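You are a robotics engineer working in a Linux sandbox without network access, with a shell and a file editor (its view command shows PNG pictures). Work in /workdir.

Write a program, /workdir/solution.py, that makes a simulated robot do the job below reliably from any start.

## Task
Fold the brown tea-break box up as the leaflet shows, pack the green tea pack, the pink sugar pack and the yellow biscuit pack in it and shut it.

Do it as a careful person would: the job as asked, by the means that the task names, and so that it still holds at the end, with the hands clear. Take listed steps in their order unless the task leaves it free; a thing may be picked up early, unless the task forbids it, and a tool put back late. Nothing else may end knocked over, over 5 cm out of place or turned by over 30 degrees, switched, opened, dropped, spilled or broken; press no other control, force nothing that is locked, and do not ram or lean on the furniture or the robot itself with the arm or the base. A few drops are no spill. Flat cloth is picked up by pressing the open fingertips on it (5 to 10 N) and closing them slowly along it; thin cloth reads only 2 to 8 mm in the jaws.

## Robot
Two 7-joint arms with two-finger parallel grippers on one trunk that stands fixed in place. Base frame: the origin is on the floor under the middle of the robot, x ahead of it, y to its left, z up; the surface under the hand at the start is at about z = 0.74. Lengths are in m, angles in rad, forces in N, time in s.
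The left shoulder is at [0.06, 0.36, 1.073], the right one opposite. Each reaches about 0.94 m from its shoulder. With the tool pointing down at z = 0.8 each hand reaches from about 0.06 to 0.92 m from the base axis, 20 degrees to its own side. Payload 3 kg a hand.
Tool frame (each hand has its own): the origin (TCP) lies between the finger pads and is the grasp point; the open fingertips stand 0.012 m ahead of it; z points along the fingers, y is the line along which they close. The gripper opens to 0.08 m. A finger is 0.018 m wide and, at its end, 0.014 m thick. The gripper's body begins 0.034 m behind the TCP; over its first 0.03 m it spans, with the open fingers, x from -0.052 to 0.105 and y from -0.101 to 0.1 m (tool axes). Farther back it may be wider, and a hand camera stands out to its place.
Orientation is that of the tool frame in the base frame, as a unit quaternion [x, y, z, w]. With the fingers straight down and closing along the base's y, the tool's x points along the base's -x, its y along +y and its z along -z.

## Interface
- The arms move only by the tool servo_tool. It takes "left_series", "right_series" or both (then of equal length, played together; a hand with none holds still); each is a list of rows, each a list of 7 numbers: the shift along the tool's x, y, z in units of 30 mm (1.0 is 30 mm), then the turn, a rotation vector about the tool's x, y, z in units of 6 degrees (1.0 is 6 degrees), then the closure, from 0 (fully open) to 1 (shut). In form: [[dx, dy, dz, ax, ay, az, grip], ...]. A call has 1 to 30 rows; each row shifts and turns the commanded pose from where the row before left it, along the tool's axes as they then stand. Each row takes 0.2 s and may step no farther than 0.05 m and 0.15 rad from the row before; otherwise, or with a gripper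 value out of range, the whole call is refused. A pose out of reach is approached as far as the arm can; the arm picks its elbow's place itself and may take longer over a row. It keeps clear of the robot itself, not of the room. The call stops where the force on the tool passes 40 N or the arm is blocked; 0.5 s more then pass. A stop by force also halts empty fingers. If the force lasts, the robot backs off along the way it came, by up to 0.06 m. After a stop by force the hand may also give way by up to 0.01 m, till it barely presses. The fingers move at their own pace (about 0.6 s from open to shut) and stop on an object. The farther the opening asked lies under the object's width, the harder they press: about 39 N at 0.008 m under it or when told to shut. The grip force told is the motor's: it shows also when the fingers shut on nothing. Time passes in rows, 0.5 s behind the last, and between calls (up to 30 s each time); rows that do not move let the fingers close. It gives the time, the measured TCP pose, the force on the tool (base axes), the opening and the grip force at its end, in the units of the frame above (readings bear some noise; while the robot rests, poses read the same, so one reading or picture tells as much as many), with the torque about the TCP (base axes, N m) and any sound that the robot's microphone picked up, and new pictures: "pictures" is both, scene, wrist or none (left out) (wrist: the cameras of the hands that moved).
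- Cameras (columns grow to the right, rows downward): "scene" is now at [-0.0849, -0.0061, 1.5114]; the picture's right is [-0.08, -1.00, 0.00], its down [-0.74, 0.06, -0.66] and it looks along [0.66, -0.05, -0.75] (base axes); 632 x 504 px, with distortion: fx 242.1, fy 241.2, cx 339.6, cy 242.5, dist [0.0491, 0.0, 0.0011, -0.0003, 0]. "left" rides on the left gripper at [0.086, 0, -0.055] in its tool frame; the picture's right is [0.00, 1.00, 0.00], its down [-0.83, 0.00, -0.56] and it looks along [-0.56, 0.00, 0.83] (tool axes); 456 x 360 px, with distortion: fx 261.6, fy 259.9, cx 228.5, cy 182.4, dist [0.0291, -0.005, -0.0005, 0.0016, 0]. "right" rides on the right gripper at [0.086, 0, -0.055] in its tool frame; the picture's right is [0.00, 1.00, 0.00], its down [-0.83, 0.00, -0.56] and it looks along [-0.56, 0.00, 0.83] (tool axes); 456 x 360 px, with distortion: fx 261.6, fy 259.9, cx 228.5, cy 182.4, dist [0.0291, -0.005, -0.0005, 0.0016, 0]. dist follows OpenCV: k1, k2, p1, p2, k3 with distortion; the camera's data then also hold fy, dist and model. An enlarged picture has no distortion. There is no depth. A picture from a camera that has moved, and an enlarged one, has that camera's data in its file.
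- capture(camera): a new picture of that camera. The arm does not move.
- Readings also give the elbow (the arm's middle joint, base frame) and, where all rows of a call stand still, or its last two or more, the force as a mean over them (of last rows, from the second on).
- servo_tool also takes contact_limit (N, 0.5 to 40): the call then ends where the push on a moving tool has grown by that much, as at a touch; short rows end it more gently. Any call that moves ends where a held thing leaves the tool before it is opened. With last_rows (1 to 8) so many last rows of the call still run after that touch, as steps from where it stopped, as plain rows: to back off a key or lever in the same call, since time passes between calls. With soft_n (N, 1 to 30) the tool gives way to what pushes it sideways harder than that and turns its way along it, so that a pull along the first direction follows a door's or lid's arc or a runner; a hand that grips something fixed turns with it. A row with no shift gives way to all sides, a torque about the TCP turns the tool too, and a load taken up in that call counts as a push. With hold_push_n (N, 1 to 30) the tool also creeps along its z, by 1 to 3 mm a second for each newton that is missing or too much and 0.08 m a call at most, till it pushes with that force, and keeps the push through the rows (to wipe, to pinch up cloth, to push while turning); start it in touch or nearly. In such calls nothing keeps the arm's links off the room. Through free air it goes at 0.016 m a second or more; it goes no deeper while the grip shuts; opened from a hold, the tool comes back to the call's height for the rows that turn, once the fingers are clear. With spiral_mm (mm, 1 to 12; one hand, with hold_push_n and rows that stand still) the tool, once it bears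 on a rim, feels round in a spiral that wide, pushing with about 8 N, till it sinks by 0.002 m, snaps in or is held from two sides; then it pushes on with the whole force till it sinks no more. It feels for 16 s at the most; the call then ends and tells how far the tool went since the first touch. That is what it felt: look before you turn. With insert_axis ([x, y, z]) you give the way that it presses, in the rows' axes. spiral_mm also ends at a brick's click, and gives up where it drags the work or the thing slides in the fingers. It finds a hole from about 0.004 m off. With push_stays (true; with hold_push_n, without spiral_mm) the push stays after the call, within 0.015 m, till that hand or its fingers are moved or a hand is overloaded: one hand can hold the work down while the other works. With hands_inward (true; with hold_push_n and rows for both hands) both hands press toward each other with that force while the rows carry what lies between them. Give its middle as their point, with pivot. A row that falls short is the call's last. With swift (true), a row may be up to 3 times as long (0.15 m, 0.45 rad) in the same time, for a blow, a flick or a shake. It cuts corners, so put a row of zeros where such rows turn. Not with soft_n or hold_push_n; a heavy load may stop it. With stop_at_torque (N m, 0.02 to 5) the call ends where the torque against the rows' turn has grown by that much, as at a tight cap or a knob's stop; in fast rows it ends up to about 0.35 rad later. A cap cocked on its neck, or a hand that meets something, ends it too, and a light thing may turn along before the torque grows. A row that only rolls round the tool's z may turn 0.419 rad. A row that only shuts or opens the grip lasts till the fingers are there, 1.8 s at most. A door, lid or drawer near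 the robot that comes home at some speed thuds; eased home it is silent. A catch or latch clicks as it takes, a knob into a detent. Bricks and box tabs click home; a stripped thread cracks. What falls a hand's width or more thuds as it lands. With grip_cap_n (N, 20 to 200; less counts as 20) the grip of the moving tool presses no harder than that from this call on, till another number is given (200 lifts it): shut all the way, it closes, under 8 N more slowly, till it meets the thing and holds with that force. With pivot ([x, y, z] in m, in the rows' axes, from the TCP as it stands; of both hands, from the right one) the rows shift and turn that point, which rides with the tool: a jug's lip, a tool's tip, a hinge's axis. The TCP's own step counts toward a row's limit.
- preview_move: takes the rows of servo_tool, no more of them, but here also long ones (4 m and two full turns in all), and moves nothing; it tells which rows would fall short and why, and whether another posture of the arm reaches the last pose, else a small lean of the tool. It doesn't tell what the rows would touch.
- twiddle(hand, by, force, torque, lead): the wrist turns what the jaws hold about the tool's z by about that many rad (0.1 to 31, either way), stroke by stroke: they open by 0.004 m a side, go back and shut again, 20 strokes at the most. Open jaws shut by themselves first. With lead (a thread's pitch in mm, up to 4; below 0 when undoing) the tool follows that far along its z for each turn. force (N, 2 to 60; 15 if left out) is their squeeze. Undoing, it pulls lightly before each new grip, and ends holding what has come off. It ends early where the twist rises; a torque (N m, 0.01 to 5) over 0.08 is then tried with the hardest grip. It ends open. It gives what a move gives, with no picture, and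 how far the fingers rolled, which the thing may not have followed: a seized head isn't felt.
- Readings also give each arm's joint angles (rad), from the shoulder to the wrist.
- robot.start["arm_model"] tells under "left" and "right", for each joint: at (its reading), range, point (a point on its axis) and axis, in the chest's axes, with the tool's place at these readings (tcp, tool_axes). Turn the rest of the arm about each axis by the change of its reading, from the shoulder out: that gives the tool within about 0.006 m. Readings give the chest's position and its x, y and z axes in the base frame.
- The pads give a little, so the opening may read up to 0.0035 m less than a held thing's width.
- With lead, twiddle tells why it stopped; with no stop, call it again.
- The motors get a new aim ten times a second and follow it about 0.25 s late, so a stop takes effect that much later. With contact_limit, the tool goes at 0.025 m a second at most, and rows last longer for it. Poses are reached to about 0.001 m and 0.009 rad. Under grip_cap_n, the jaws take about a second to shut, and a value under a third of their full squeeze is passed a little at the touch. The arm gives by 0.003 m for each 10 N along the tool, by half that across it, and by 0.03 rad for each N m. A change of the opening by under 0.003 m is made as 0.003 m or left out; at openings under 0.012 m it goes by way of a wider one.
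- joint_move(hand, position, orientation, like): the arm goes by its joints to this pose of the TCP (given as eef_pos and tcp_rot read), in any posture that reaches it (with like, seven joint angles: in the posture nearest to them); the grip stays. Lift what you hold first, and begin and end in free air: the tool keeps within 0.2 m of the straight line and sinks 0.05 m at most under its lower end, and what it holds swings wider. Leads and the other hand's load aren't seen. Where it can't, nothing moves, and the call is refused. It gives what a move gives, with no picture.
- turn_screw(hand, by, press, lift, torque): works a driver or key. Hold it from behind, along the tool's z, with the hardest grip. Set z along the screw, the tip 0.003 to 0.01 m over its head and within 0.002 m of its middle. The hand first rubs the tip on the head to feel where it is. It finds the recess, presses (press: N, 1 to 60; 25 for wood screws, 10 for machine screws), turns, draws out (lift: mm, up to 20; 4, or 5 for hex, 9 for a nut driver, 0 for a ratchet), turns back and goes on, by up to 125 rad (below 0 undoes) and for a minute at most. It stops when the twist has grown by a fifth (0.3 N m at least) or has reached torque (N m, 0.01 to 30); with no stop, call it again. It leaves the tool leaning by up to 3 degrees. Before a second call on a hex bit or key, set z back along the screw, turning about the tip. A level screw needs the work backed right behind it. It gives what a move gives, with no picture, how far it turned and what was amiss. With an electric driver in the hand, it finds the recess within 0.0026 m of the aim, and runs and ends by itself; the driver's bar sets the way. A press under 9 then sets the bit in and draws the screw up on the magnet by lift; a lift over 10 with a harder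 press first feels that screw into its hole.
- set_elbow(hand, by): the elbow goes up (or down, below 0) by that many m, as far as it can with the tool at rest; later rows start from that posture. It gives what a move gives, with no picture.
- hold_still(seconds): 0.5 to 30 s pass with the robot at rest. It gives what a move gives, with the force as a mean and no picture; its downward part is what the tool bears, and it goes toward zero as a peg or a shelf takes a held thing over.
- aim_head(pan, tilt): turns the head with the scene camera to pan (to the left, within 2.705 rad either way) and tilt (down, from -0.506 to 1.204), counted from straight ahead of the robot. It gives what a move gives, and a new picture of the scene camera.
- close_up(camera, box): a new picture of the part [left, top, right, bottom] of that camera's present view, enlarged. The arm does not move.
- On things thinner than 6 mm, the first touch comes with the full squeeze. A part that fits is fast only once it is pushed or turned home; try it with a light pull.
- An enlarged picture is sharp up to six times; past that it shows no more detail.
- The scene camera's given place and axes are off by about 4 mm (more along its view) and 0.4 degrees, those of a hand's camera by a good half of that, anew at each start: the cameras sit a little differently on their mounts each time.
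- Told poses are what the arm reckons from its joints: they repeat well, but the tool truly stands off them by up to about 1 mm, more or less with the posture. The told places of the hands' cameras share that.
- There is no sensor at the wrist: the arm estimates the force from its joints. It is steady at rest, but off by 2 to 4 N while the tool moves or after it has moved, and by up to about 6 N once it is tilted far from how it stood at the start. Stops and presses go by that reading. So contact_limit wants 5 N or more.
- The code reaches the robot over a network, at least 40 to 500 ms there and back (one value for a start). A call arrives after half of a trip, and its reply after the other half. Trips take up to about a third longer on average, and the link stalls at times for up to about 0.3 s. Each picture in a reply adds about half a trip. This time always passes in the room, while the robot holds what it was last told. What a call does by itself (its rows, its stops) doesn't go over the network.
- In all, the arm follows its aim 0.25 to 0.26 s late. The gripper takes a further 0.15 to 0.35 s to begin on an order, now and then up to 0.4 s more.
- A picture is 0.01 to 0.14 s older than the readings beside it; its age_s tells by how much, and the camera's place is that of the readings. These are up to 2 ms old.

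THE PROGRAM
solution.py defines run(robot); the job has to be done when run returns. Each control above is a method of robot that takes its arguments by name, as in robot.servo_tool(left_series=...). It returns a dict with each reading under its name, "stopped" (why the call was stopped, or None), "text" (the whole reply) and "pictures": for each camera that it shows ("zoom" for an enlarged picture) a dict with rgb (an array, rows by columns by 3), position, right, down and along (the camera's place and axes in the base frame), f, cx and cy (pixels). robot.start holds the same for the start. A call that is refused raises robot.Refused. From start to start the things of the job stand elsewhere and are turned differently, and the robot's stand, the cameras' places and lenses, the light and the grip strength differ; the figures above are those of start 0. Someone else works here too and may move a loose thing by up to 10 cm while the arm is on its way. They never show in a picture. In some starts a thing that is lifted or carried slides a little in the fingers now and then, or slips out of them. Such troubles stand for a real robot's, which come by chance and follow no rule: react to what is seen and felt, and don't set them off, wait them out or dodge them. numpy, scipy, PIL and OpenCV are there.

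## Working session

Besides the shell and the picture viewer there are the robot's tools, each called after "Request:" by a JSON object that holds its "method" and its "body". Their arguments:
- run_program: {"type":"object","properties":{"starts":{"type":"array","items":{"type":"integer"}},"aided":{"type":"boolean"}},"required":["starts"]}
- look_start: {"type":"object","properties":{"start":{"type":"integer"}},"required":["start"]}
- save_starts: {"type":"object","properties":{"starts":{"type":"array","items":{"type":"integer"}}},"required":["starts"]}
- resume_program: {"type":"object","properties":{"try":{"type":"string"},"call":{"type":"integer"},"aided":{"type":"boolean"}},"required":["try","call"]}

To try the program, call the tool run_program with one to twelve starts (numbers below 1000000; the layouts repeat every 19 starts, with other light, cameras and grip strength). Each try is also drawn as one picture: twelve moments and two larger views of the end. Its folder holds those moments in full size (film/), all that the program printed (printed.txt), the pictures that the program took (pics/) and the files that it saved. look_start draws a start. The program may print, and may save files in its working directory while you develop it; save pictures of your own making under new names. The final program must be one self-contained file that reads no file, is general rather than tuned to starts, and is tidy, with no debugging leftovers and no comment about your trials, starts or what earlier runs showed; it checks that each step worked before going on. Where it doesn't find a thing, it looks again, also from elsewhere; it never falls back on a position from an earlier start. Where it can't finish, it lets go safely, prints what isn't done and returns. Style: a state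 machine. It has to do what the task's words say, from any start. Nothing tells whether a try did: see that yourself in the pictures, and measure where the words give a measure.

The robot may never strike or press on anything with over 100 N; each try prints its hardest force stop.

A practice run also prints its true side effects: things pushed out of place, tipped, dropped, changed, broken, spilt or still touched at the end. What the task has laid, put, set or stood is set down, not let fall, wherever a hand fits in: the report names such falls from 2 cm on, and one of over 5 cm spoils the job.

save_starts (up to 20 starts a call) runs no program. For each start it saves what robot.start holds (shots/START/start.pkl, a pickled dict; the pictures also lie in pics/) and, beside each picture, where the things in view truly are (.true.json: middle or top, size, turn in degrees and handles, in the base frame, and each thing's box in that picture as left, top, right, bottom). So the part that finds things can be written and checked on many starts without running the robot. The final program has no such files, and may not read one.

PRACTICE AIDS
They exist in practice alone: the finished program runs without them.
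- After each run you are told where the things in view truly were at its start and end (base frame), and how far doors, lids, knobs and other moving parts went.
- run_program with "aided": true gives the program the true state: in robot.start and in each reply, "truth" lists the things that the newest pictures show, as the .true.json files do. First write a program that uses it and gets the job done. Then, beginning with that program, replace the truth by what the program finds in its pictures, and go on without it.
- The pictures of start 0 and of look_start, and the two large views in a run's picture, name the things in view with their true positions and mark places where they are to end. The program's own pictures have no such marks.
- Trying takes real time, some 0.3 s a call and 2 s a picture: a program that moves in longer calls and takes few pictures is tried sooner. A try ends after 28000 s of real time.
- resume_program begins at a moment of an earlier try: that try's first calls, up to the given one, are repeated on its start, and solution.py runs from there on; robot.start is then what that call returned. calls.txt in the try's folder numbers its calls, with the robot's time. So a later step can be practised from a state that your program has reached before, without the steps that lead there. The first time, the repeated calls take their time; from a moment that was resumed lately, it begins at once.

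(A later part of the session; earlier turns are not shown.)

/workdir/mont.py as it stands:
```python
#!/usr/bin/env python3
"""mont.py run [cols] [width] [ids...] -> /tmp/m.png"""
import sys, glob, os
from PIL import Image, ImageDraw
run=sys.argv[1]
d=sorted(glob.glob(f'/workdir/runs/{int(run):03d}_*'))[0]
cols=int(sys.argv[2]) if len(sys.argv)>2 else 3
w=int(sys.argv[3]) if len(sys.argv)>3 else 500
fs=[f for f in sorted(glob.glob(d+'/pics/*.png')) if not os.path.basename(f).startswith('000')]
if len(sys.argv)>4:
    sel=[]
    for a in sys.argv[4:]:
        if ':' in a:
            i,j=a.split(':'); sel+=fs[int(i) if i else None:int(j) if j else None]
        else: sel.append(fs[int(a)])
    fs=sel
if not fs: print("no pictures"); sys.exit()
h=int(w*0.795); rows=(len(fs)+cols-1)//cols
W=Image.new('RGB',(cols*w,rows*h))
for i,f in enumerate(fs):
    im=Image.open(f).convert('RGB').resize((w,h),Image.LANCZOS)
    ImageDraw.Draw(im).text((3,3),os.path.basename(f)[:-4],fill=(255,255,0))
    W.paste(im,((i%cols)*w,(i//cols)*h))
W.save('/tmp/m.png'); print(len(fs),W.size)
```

```bash
cd /workdir && cat solution.py && cat lib.py && cat steps.py
```

```text
import sys; sys.path.insert(0,'/workdir')
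from steps import *
def run(robot):
    R=Rob(robot); R.cam('scene')
    B=Box(.53,0,-90)
    def rep(tag): report(R,B,tag,half=0.17,at=(0,10,110))
    try:
        hold(R,B,-1)
        jack(R,B,1,rep)
        unhold(R,B,-1); ok(R.go('left',shift(side(B,-1,-115),B,-80,0,50)))
        vee(R,B,1,rep); shut(R,B,1,rep)
        R.call('hold_still',seconds=10); rep('later')
    except Stop: rep('stop')
import numpy as np, time, pickle, cv2
from scipy.spatial.transform import Rotation as Rot, Slerp
from PIL import Image
np.set_printoptions(precision=1, suppress=True, linewidth=200)
HANDS=('left','right')
def unit(v):
    v=np.asarray(v,float); return v/np.linalg.norm(v)
def frame(z, x):
    """tool rotation with fingers along z and camera side (tool x) toward x"""
    z=unit(z); x=np.asarray(x,float); x=unit(x-z*(x@z))
    return np.column_stack([x,np.cross(z,x),z])
def rot(axis,deg):
    return Rot.from_rotvec(unit(axis)*np.radians(deg)).as_matrix()
DOWN=frame([0,0,-1],[-1,0,0])
def T(name, r):
    for t in r.get('truth', []):
        if t['name'].endswith(name): return t
class Rob:
    def __init__(s, robot):
        s.robot=robot; s.r=robot.start; s.last=robot.start
        s.grip={h: float(np.clip(1-s.r[h+'_finger_gap']/0.08,0,1)) for h in HANDS}
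        for h in HANDS:
            if s.r[h+'_grip_force']>5: s.grip[h]=1.0
        s.n=0; s.cmd={}
        s.sync()
    def sync(s,*hands):
        for h in hands or HANDS: s.cmd[h]=(s.pos(h),s.rot(h))
    def press(s,h,n,rows=6,**k):
        r=s.call('servo_tool',**{h+'_series':[[0,0,0,0,0,0,s.grip[h]]]*rows},hold_push_n=n,push_stays=True,**k); s.sync(h); return r
    def pos(s,h): return np.array(s.r[h+'_eef_pos'],float)
    def rot(s,h): return Rot.from_quat(s.r[h+'_tcp_rot']).as_matrix()
    def force(s,h): return np.array(s.r[h+'_wrist_force'],float)
    def call(s,name,**k):
        r=getattr(s.robot,name)(**k); s.n+=1; s.last=r
        if 'left_eef_pos' in r: s.r=r
        if 'heard' in r: print('  HEARD',r['heard'])
        return r
    def path(s,h,wps,v,w):
        """wps: list of (pos,rot,grip[,n]) -> dense list of poses"""
        (p,R),g=s.cmd[h],s.grip[h]; out=[]
        for wp in wps:
            p1,R1,g1=wp[:3]
            p1=p if p1 is None else np.asarray(p1,float); R1=R if R1 is None else R1; g1=g if g1 is None else g1
            rv=Rot.from_matrix(R.T@R1).as_rotvec()
            n=max(1,int(np.ceil(np.linalg.norm(p1-p)/(v*0.2)-1e-6)),int(np.ceil(np.linalg.norm(rv)/(w*0.2)-1e-6)))
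            if len(wp)>3: n=max(n,wp[3])
            for i in range(1,n+1):
                out.append((p+(p1-p)*i/n, R@Rot.from_rotvec(rv*i/n).as_matrix(), g1))
            p,R,g=p1,R1,g1
        return out
    def play(s,paths,**k):
        n=max(len(p) for p in paths.values())
        paths={h:p+[p[-1]]*(n-len(p)) for h,p in paths.items()}
        pics=k.pop('pictures',None)
        nc=int(np.ceil(n/29)); per=int(np.ceil(n/nc))
        for i in range(0,n,per):
            args={}
            for h,pa in paths.items():
                p,R=s.cmd[h]; rows=[]
                for p1,R1,g in pa[i:i+per]:
                    d=R.T@(p1-p); rv=Rot.from_matrix(R.T@R1).as_rotvec()
                    d*=min(1,0.0495/max(1e-9,np.linalg.norm(d))); rv*=min(1,0.148/max(1e-9,np.linalg.norm(rv)))
                    rows.append([*map(float,d/0.03),*map(float,rv/np.radians(6)),float(g)])
                    p=p+R@d; R=R@Rot.from_rotvec(rv).as_matrix(); s.grip[h]=g
                args[h+'_series']=rows; s.cmd[h]=(p,R)
            if pics and i+per>=n: args['pictures']=pics
            r=s.call('servo_tool',**args,**k)
            for h in paths:
                e=np.linalg.norm(s.pos(h)-s.cmd[h][0]); a=Rot.from_matrix(s.rot(h).T@s.cmd[h][1]).magnitude()
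                extra=[(kk,r[kk]) for kk in r if 'short' in kk or 'reach' in kk or 'note' in kk or 'limit' in kk]
                if (e>0.013 or a>0.1) and not r['stopped']:
                    print(f'  OFF {h} {e*1000:.0f}mm {np.degrees(a):.0f}deg', np.round(r[h+'_joint angles'],2).tolist(), r['text'].split('head pan')[-1][20:], [kk for kk in r if kk not in s.robot.start]); s.sync(h)
                elif extra: print('  ',extra)
            if r['stopped']:
                print('  STOPPED:',r['stopped'][:150]); s.sync(*paths); break
        return r
    def move(s,left=None,right=None,v=0.2,w=0.65,**k):
        paths={h:s.path(h,wp,v,w) for h,wp in (('left',left),('right',right)) if wp}
        return s.play(paths,**k)
    def go(s,h,*wps,**k):
        return s.move(**{h:list(wps)},**k)
    def zoom_at(s,cam,P,half,pic=None):
        """close-up of camera on world point P covering +-half metres"""
        c=s.cam(cam); d=np.asarray(P)-c['position']; z=d@c['along']
        x,y=d@c['right']/z,d@c['down']/z; k=1+c['dist'][0]*(x*x+y*y)
        u,v=c['cx']+c['f']*x*k,c['cy']+c['fy']*y*k
        H,W=c['rgb'].shape[:2]; hw=min(c['f']*half/z,W/2-1); hh=hw*H/W
        u=np.clip(u,hw,W-hw); v=np.clip(v,hh,H-hh)
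        r=s.call('close_up',camera=cam,box=[int(u-hw),int(v-hh),int(u+hw),int(v+hh)])
        return r
    def cam(s,cam):
        if not hasattr(s,'pics'):
            s.pics={}
            try: s.pics=pickle.load(open('/workdir/cams.pkl','rb'))
            except Exception: pass
        if cam in s.robot.start.get('pictures',{}) and s.robot.start['t']==0 and not getattr(s,'saved',0):
            s.pics=dict(s.robot.start['pictures']); s.saved=1
            try: pickle.dump(s.pics,open('/workdir/cams.pkl','wb'))
            except Exception as e: print('cannot save',e)
        c=dict(s.pics[cam])
        if cam!='scene':
            R=s.rot(cam); c['position']=s.pos(cam)+R@np.array([0.086,0,-0.055])
            c['right']=R@np.array([0,1.,0]); c['down']=R@np.array([-0.8265,0,-0.563]); c['along']=R@np.array([-0.563,0,0.8265])
        return c
def angles(r):
    ts={t['name'][20:]:t for t in r.get('truth',[]) if 'now' in t and 'tea-break' in t['name']}
    a={k:t['now'] for k,t in ts.items()}
    b=T('tea-break box',r)
    if b:
        ey=V(-sd(b['yaw']),cd(b['yaw']),0)
        for wall,sg,kids in (('back wall',1,('left back ear','right back ear')),('front wall',-1,('left front ear','right front ear'))):
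            for k in kids:
                if wall not in a and k in ts:
                    ax=np.array(ts[k]['axis'])*(1 if k[0]=='l' else -1)*sg
                    a[wall]=np.degrees(np.arctan2(ax[2],ax@ey*sg))
    return a
def V(*a): return np.array(a,float)
def sd(a): return np.sin(np.radians(a))
def cd(a): return np.cos(np.radians(a))
TABLE=0.74
class Box:
    """frame of the box: mm, X right, Y toward the lid, Z up from the table"""
    def __init__(s,x,y,yaw):
        s.o=V(x,y,TABLE); s.yaw=yaw; s.R=rot([0,0,1],yaw)
    def p(s,*a):
        return s.o+s.R@(np.array(a,float).reshape(3)/1000)
    def inv(s,P): return s.R.T@(np.asarray(P)-s.o)*1000
    def tool(s,tip,z,x,g=None,off=(0,0,12),n=None):
        """waypoint which puts tool point off (mm) at tip"""
        R=s.R@frame(z,x); w=(s.p(tip)-R@np.array(off)/1000,R,g)
        return w if n is None else w+(n,)
def truebox(r):
    b=T('tea-break box',r)
    if b is None: return None
    return Box(b['centre'][0],b['centre'][1],b['yaw'])
SH={'left':'l','right':'r','front':'F','back':'B','ear':'e','outer':'O','inner':'I','wall':'','top':'T','lid':'L','wing':'w','tuck':'Tuck','flap':''}
def short(n): return ''.join(SH.get(w,w) for w in n.split())
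def report(R,B,tag='',half=0.26,at=(0,60,30),pic=True,cam=None):
    if cam: r=R.call('capture',camera=cam)
    else: r=R.zoom_at('scene',B.p(at),half) if pic else R.last
    b=T('tea-break box',r)
    a=angles(r)
    print(f'[{R.n}] {tag}:',' '.join(f'{short(k)}={a[k]:.0f}' for k in sorted(a,key=short) if abs(a[k])>0.6), '| box',*(fm(B.inv(b['centre'])),round((b['yaw']-B.yaw+180)%360-180),b['tilt']) if b else '',hs(R,B))
def fm(v,k=0): return '('+','.join(f'{x:.{k}f}' for x in v)+')'
def hs(R,B):
    return ' '.join(f"| {h[0]}{fm(B.inv(R.pos(h)+R.rot(h)[:,2]*0.012),1)} F{fm(B.R.T@R.force(h))}"+(f" g{R.r[h+'_finger_gap']*1000:.1f}" if R.r[h+'_finger_gap']>0.0003 else '') for h in HANDS)+f" e{R.r['right_elbow'][1]:.2f}" 
def hands(R,B,tag=''):
    print(f'[{R.n}]',tag,hs(R,B))
import builtins
_log=open('log.txt','w') if __import__('os').path.exists('.link') else None
def print(*a,**k):
    if _log: builtins.print(*a,**k,file=_log,flush=True)
    else: builtins.print(*a,**k)
from lib import *
Z=V(0,0,1)
HAND={-1:'left',1:'right'}
class Stop(Exception): pass
def ok(r):
    if r['stopped']: raise Stop(r['stopped'])
    return r
def G(gap): return 1-gap/80
def tipat(B,P,z,x,g,ox=0,oy=None):
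    """waypoint with the finger tip's point (ox, lowest y edge or oy) at P"""
    Rm=frame(z,x)
    if oy is None: oy=0 if abs(Rm[2,1])<0.02 else -np.sign(Rm[2,1])*(14+40*(1-g))
    return B.tool(P,z,x,g,off=(ox,oy,12))
def press(R,h,P,top=3,depth=6.5,high=70):
    ok(R.go(h,P(high),P(top+13))); ok(R.go(h,P(top+3),v=0.04)); ok(R.go(h,P(top-depth),v=0.012))
def loaded(B,wp,F):
    """the waypoint shifted so that the arm's give presses with F (box axes)"""
    Rm=wp[1]; return (wp[0]+Rm@(V(.16,.16,.3)*(Rm.T@B.R@V(*F)))/1000,)+wp[1:]
def pin_flap(R,B,s,h,X=222,lean=30):
    P=lambda z: tipat(B,(s*X,0,z),V(-s*sd(lean),0,-cd(lean)),V(s,0,0),0,ox=9)
    press(R,h,P); return P
def jaw(B,P,z,x,gap,side,depth=0):
    """waypoint that puts the pad of the finger lying toward side at P, depth mm above its end"""
    ys=np.sign(frame(z,x)[:,1]@side)
    return B.tool(P,z,x,G(gap),off=(0,ys*gap/2,12-depth))
def back(a): return V(0,sd(a),-cd(a))
def up(wp,d): return (wp[0]+Z*d/1000,)+wp[1:]
def front_wall(R,B,s,rep):
    """s: side of the lifting hand"""
    h=HAND[s]; o=HAND[-s]
    P=lambda z: tipat(B,(-s*20,97,z),back(-32),V(0,-1,0),0,ox=-9)
    def E(y,z,lean=3,gap=80,depth=0,X=45): return jaw(B,(s*X,y,z),back(lean),V(s,0,0),gap,V(0,-1,0),depth)
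    def A(a,b,**k): return E(59-179.5*cd(a)+b,179.5*sd(a),**k)
    ok(R.move(**{o:[P(70),P(16)],h:[E(-126,70),E(-126,14)]}))
    ok(R.move(**{o:[P(6)],h:[E(-126,4)]},v=0.04)); ok(R.move(**{o:[loaded(B,P(3),(0,-4,-28))],h:[E(-126,-0.5)]},v=0.012)); hands(R,B)
    f0=R.force(h); b=2.0; log=[]
    def A(a,b,**k): return E(59-(179.5-b)*cd(a),(179.5-b)*sd(a),**k)
    for a in (0,0,2,5,9,14,20,26,32):
        ok(R.go(h,A(a,b,lean=3+0.4*a),v=np.interp(a,[0,14],[0.012,0.05])))
        n=(R.force(h)-f0)@B.R@V(0,-cd(a),sd(a)); log.append(f'{a}:{b:.1f}/{n:.1f}'); b+=np.clip((6.5-n)/4,-1,1.5)
    print(*log); rep('32')
    if angles(R.last).get('back wall',0)<20: return
    R.call('hold_still',seconds=4)
    b-=2.5
    ok(R.go(h,A(24,b,lean=16),A(17,b-3,lean=18),A(12,-16,lean=20),A(9,-12,lean=20,depth=20),v=0.08)); rep('rest')
    ok(R.go(h,A(9,b,lean=20,depth=20),v=0.03))
    ok(R.go(h,A(16,b,lean=20,depth=21),A(24,b,lean=20,depth=22),A(32,b,lean=21,depth=24),A(39,b,lean=22,depth=25),v=0.05)); rep('39')
    K=lambda g: A(39,b,lean=22,gap=g,depth=25)
    ok(R.go(h,*[K(g)+(1,) for g in (72,64,56,48,40,32,24,16,8,0)],K(0)+(3,))); rep('closed')
    if R.r[h+'_finger_gap']<0.0005: return
    ok(R.go(o,P(10),v=0.02)); ok(R.go(o,P(70),(B.p(-s*240,40,200),DOWN,0))); rep('unpinned')
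    def D(t,a):
        w=wallgrip(B,s,45,a,50,1); return (w[0]+B.R@V(0,118*(1-cd(t)),118*sd(t))/1000,)+w[1:]
    ok(R.go(h,D(30,72),D(23,80),D(15,88),D(4,90),v=0.08)); rep('down')
    R.go(h,up(D(0,90),-6),contact_limit=6); rep('touch')
def wallgrip(B,s,X,a,r,g,lean=0,hand=None):
    """TCP on the front wall's mid plane at angle a, r from the hinge"""
    Rw=rot([-1,0,0],a-90); Rh=rot([-1,0,0],(a if hand is None else hand)-90)
    return B.tool(V(X,-59,1.5)+Rw@V(0,0,r),Rh@V(-s*sd(lean),0,-cd(lean)),Rh@V(s,0,0),g,off=(0,0,0))
def set_front(R,B,B2,s,X,r,rep):
    h=HAND[s]
    W=lambda Bx,a,g=1,d=0: up(wallgrip(Bx,s,X,a,r,g),d)
    ok(R.go(h,W(B,90,d=0.5),W(B2,90,d=0.5),v=0.08,w=0.4)); rep('dragged',B2)
    ok(R.go(h,W(B2,100),W(B2,110),W(B2,120),v=0.08,w=0.4)); rep('120',B2)
    R.call('hold_still',seconds=7); rep('held',B2)
    ok(R.go(h,W(B2,105),W(B2,90),W(B2,75),W(B2,75,G(30))+(4,),W(B2,80,G(30),70),v=0.1)); rep('released',B2)
def back_wall(R,B,s,a0,rep,top=143):
    h=HAND[s]
    n=unit([s*0.34,0.94,0]); t=V(n[1],-n[0],0)*s
    def E(a,b,dz=0):
        r=np.interp(a,[50,90],[158.5,145]); z=-sd(22)*t-cd(22)*Z
        return B.tool(V(s*120,59+r*cd(a)+1.5*sd(a),1.0+r*sd(a)+dz)-b*n,z,t,1,off=(9,s*14,12))
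    P=lambda z: tipat(B,(-s*222,0,z),V(s*sd(15),0,-cd(15)),V(-s,0,0),0,ox=9)
    o=HAND[-s]
    ok(R.move(**{o:[P(70),P(16)],h:[up(E(a0,-14),110),E(a0,-14,-12)]})); ok(R.go(o,P(6),v=0.04)); ok(R.go(o,loaded(B,P(3),(0,0,-22)),v=0.012))
    ok(R.go(h,E(a0,3,-12),v=0.03)); rep('in')
    ok(R.go(h,*[E(a,3,-12) for a in (a0+8,30,40)],v=0.06)); rep('40')
    ok(R.go(h,*[E(a,3,-12*(a<65)) for a in range(50,top,10)],E(top,3),v=0.12)); rep('top')
    R.call('hold_still',seconds=8); rep('held')
    ok(R.go(h,*[E(a,3) for a in range(top-10,80,-10)],E(70,0),v=0.2)); rep('released')
def worker(B,s,P,out,bk,gap,oy=7,oz=12,ox=0,yaw=0):
    """inner finger's point (oy from its pad, oz along it) at P"""
    Rm=rot(Z,s*yaw)@rot([1,0,0],bk)@rot([0,1,0],s*out)@frame(-Z,V(0,-1,0))
    return B.tool(P,Rm[:,2],Rm[:,0],G(gap),off=(ox,s*(gap/2+oy),oz))
def earpt(s,e,wall,phi,ra,r=38):
    """e=-1 front, +1 back"""
    a=V(0,e*cd(wall),sd(wall)); n=V(0,-e*sd(wall),cd(wall))
    return V(s*100,e*59,1.5)+ra*a+r*(cd(phi)*V(s,0,0)+sd(phi)*n)
def shift(wp,B,*d): return (wp[0]+B.R@V(*d)/1000,)+wp[1:]
def along(wp,d): return (wp[0]+wp[1][:,2]*d/1000,)+wp[1:]
def here(R,h,g=None): return (R.cmd[h][0],R.cmd[h][1],g)
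def fix(B,s,a,g=1,r=46.5,X=68): return wallgrip(B,s,s*X,a,r,g,lean=10)
def take_front(R,B,s,a=68):
    h=HAND[s]
    ok(R.go(h,along(fix(B,s,a,G(40)),-60))); ok(R.go(h,fix(B,s,a,G(40)),v=0.08)); ok(R.go(h,fix(B,s,a)+(6,)))
BACK_EAR=[(-10,84,56,33,36),(-10,78,38,33,36),(-8,60,38,33,36),(4,52,38,33,26),(22,48,37,33,12),(45,44,36,34,0),(70,41,36,35,0),(100,40,36,36,4),(126,40,36,36,8),(139,46,36,36,10)]
FRONT_EAR=[(-34,46,90,10,0),(-34,46,34,10,0),(-15,42,34,10,0),(15,38,34,8,0),(45,38,34,5,0),(75,38,34,0,0),(100,38,34,0,0),(120,38,34,0,0),(131,40,34,0,0)]
def ear(R,B,s,e,wall,rep,hold=5):
    h=HAND[s]
    W=[worker(B,s,earpt(s,e,wall,p,ra,r),0,bk,80,yaw=y) for p,r,ra,bk,y in (FRONT_EAR if e<0 else BACK_EAR)]
    ok(R.go(h,W[0])); ok(R.go(h,*W[1:3],v=0.1)); rep('at ear')
    ok(R.go(h,*W[3:],v=0.08,w=0.5)); rep('top')
    R.call('hold_still',seconds=hold)
    ok(R.go(h,W[-2],W[-3],W[-4],W[-5],shift(W[-5],B,s*50,-10,50),v=0.15)); rep('released')
def nudge(R,B,s,rep):
    h=HAND[s]
    N=lambda y,z: worker(B,s,V(s*108,y,z),0,25,0,oy=0)
    ok(R.go(h,N(14,85))); ok(R.go(h,N(20,62),N(18,50),v=0.05)); rep('nudged')
    ok(R.go(h,N(20,62),v=0.03)); ok(R.go(h,N(10,90))); rep('left')
def roll(R,B,s,rep,Yc=-30,a=80):
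    h=HAND[s]; o=HAND[-s]; gap=42
    def W(x,z,out=0,gap=gap,oy=14): return worker(B,s,V(s*x,Yc,z),out,0,gap,oy=oy)
    ok(R.move(**{h:[W(243,70),W(243,20)]})); ok(R.move(**{h:[W(243,4)],o:[up(fix(B,-s,a+3),22)]},v=0.05)); rep('tilted')
    f0=R.force(h); x=236; log=[]
    for i in range(8):
        ok(R.go(h,W(x,4),v=0.02)); n=(R.force(h)-f0)@B.R@V(s,0,0); log.append(f'{x:.1f}/{n:.1f}')
        if n>3.5: break
        x-=1.5
    print(*log)
    ok(R.move(**{h:[W(x-1,4),W(x-2.5,4)],o:[up(fix(B,-s,a+2),11),loaded(B,fix(B,-s,a),(0,0,-15))]},v=0.03)); rep('down')
    ok(R.go(h,W(x-6,14),W(x-13,30),W(205,56),v=0.05)); rep('lead')
    ok(R.go(h,W(180,82),W(150,98),W(125,104),v=0.06)); rep('up')
    ok(R.move(**{o:[fix(B,-s,(a+90)/2),loaded(B,fix(B,-s,90),(0,0,-15))],h:[W(116,105),W(110,106)]},v=0.05)); rep('F90')
    def C(b,r=38,**k): return W(102+r*cd(b),68+r*sd(b),**k)
    ok(R.go(h,C(90),C(105),C(120),C(135),v=0.06)); rep('135')
    def S(x,z,gap): return worker(B,s,V(s*(x-gap/2),Yc,z),0,0,gap,oy=0)
    ok(R.go(h,S(100,90,42),S(86,84,42),v=0.04)); rep('a')
    ok(R.go(h,S(87,76,50),S(87,60,50),v=0.03)); rep('60')
    ok(R.go(h,S(87,24,50),v=0.04)); rep('24')
    ok(R.go(h,S(89,24,34)+(3,),S(93,24,26)+(2,),S(96,24,18)+(2,),S(100,24,0)+(6,))); rep('0')
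    for z in (18,15,13,11):
        r=ok(R.go(h,S(100,z,0),v=0.012)); rep(z)
        if 'heard' in r or R.force(h)[2]>31: break
    ok(R.go(h,S(100,22,0),v=0.03)); ok(R.go(h,S(100,24,30)+(4,),S(100,90,30))); rep('open')
def leave_front(R,B,s,a):
    h=HAND[s]
    ok(R.go(h,fix(B,s,a),v=0.03)); ok(R.go(h,fix(B,s,a,G(30))+(4,),along(fix(B,s,a,G(30)),-70),side(B,s)))
def behind(B,s,Y,Zt=30,X=128,lean=30):
    """open hand, y along Y, front finger's outer face at Y"""
    return B.tool(V(s*X,Y,Zt),V(-s*sd(lean),0,-cd(lean)),V(s,0,0),0,off=(0,s*54,12))
def prepush(R,B,s,rep):
    h=HAND[s]
    ok(R.go(h,behind(B,s,125,100,175),behind(B,s,125,45,140))); ok(R.go(h,behind(B,s,120),behind(B,s,42),v=0.08)); rep('pushed')
    R.call('hold_still',seconds=4)
    ok(R.go(h,behind(B,s,65),behind(B,s,65,45,175),v=0.1)); rep('back')
def side(B,s,Y=-59): return B.tool(V(s*215,Y,115),V(-s*sd(15),0,-cd(15)),V(s,0,0),0)
def home(B,s): return B.tool(V(s*230,-40,115),-Z,V(0,-1,0),0)
def drag(R,B,B2,s,a):
    h=HAND[s]
    ok(R.go(h,up(fix(B,s,a),1),up(fix(B2,s,a),1),v=0.08,w=0.3)); ok(R.go(h,loaded(B2,fix(B2,s,a),(0,0,-22)),v=0.015))
def apex(L): return V(0,59-114.5*sd(L),64.5+114.5*cd(L))
def tuckgrip(B,s,L,beta,g=1,a=42,X=55,lean=8):
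    d=V(0,-sd(beta),cd(beta)); Rh=rot([1,0,0],beta)
    return B.tool(apex(L)+a*d+V(s*X,0,0),Rh@V(-s*sd(lean),0,-cd(lean)),V(s,0,0),g,off=(0,0,0))
def wingpt(s,phi,r,Zt): return V(s*(92+r*cd(phi)),59-r*sd(phi),Zt)
WING_RAKE=[(-20,84,122,25,20),(-22,62,122,25,20),(-10,50,122,28,20),(20,46,122,32,10),(45,44,122,34,0),(70,41,122,35,0),(100,40,122,36,4),(126,40,122,36,8),(139,46,122,36,10)]
def wing_path(B,s): return [worker(B,s,wingpt(s,p,r,z),0,bk,80,yaw=y) for p,r,z,bk,y in WING_RAKE]
def flank(B,s,X,Y,gap,Zt=130,lean=52):
    """hand from the side, closing along Y: inner corner of the front pad at X,Y"""
    return B.tool(V(s*X,Y,Zt),V(-s*sd(lean),0,-cd(lean)),V(s,0,0),G(gap),off=(-9,s*gap/2,12))
def wing(R,B,s,rep,end=15,hold=6):
    h=HAND[s]; F=lambda *a,**k: flank(B,s,*a,**k)
    ok(R.go(h,F(190,-20,0,Zt=170),F(185,88,0,Zt=170),F(132,88,0,Zt=136))); rep('behind')
    ok(R.go(h,F(132,62,0,Zt=136),F(127,42,0,Zt=136),F(114,27,20,Zt=136),F(98,22,44,Zt=136),v=0.08)); rep('swept')
    ok(R.go(h,F(72,24,44,Zt=136),v=0.06)); rep('in')
    ok(R.go(h,*[F(72,62-g,g,Zt=136)+(1,) for g in np.linspace(36,end,5)],F(72,62-end,end,Zt=136)+(3,),v=0.06)); rep('pinched')
    R.call('hold_still',seconds=hold)
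    ok(R.go(h,F(74,30,36,Zt=136)+(3,),F(125,28,36,Zt=136),F(190,0,36,Zt=170),v=0.12)); rep('released')
def palm(B,s,Y,Zt,tilt,gap,X=40,lean=0,side=0,deep=0):
    """hand over the lid, closing along Y, top tilted toward the robot; the point deep mm under the palm, at the back (side 1) or front pad, is at Y,Zt"""
    return B.tool(V(s*X,Y,Zt),rot([1,0,0],tilt)@V(-s*sd(lean),0,-cd(lean)),V(s,0,0),G(gap),off=(0,-s*side*gap/2,deep-34))
def prebend(R,B,s,rep):
    h=HAND[s]; T=lambda L,b,g=1: tuckgrip(B,s,L,b,g,a=40,X=45,lean=10)
    ok(R.go(h,shift(up(T(0,0,G(40)),45),B,s*130,0,0),up(T(0,0,G(40)),45))); ok(R.go(h,T(0,0,G(40)),v=0.1)); ok(R.go(h,T(0,0)+(6,))); rep('gripped')
    ok(R.go(h,T(-6,10),T(-13,21),T(-20,32),v=0.08,w=0.4)); rep('bent')
    R.call('hold_still',seconds=3)
    ok(R.go(h,T(-10,28),T(0,24),T(5,26),v=0.08,w=0.4))
    ok(R.go(h,T(5,26,G(30))+(3,),along(T(5,26,G(30)),-45),shift(along(T(5,26,G(30)),-45),B,s*130,0,0),side(B,s))); rep('sprung')
def hold(R,B,s,X=30,lean=3):
    h=HAND[s]; f=lambda g: wallgrip(B,s,s*X,90,46.5,g,lean=lean); o=along(f(G(40)),-40)
    ok(R.go(h,side(B,s,-115),shift(o,B,0,-56,0),o)); ok(R.go(h,f(G(40)),v=0.08)); ok(R.go(h,f(1)+(6,))); ok(R.go(h,loaded(B,f(1),(0,0,-22)),v=0.015))
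def unhold(R,B,s,X=30,lean=3):
    h=HAND[s]; f=lambda g: wallgrip(B,s,s*X,90,46.5,g,lean=lean); o=along(f(G(30)),-40)
    ok(R.go(h,f(1),v=0.03)); ok(R.go(h,f(G(30))+(4,),o,shift(o,B,0,-56,0),side(B,s,-115)))
def clamp(B,s,lam,tau,r=72,a=34,X=25):
    L=90-lam; u=V(0,-sd(L),cd(L)); n=V(0,cd(L),sd(L)); w=V(0,-sd(L+tau),cd(L+tau)); m=V(0,cd(L+tau),sd(L+tau))
    b=V(0,59,64.5)+r*u+1.5*n; f=apex(L)+a*w+1.5*m; d=b-f
    return palm(B,s,b[1],b[2],np.degrees(np.arctan2(d[2],d[1])),np.linalg.norm(d),X=X,side=1,deep=46)
def on_lid(B,s,lam,tilt,gap,r=72,X=25):
    return palm(B,s,59-r*cd(lam)+1.5*sd(lam),64.5+r*sd(lam)+1.5*cd(lam),tilt,gap,X=X,side=1,deep=46)
def jack(R,B,s,rep,X=72,lean=20,hold=4):
    h=HAND[s]; P=lambda *a,**k: up(palm(B,s,*a,X=X,lean=lean,**k),19*sd(lean))
    ok(R.go(h,shift(P(20,295,0,80),B,s*140,0,0),P(52,295,0,80),P(52,250,0,80))); ok(R.go(h,P(56,222,0,80),P(66,203,0,80),v=0.04))
    ok(R.go(h,P(80,186,0,80),P(90,175,0,80),v=0.05)); rep('flat')
    R.call('hold_still',seconds=hold)
    ok(R.go(h,P(66,186,0,80),P(30,196,0,80),P(10,208,0,80),P(14,212,0,80),P(22,265,0,80),v=0.08)); rep('sprung')
def vee(R,B,s,rep,X=25,tau=125):
    h=HAND[s]; F=lambda y,z,g,t=-38: palm(B,s,y,z,t,g,X=X,side=-1,deep=46)
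    ok(R.go(h,F(24,222,62))); ok(R.go(h,F(24,198,60),F(22,182,54),v=0.04)); rep('on tuck')
    ok(R.go(h,F(24,168,48),clamp(B,s,88,tau,r=70,a=35,X=X)+(4,),v=0.03)); rep('vee')
def shut(R,B,s,rep,X=25,tau=125):
    h=HAND[s]; C=lambda lam,d=1: up(clamp(B,s,lam,tau,r=70,a=35,X=X),-d)
    ok(R.go(h,C(78),C(68),C(58),v=0.06,w=0.35)); rep('58')
    ok(R.go(h,C(48),C(38),v=0.06,w=0.35)); rep('38')
    ok(R.go(h,C(29),C(20),v=0.06,w=0.35)); rep('20')
    L=lambda *a: on_lid(B,s,*a,r=70,X=X)
    ok(R.go(h,*[L(19,t,g)+(1,) for t,g in ((26,44),(22,50),(18,56),(14,62),(10,70),(8,70),(8,70))])); rep('let go')
    ok(R.go(h,L(10,6,70),L(3,4,70),v=0.03)); rep('3')
    ok(R.go(h,L(-2,4,70),v=0.01)); rep('-2')
    R.call('hold_still',seconds=5)
    ok(R.go(h,up(L(-2,4,70),90),up(side(B,s),50),v=0.15)); rep('clear')
```

```bash
cd /workdir; cat last.sh; ls
```

```text
#!/bin/bash
# last.sh [cols width ids...]: log of the newest run, and a montage
d=$(ls -d /workdir/runs/* | tail -1); echo $d; cat $d/log.txt; n=$(basename $d | cut -c1-3)
if [ -n "$1" ]; then python3 /workdir/mont.py $((10#$n)) "$@"; fi
__pycache__
cams.pkl
earsim.py
last.sh
lay.py
lib.py
model.py
mont.py
over.py
pics
runs
shots
solution.py
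start0
steps.py
t.py
t2.py
tops.py
viz.py
```

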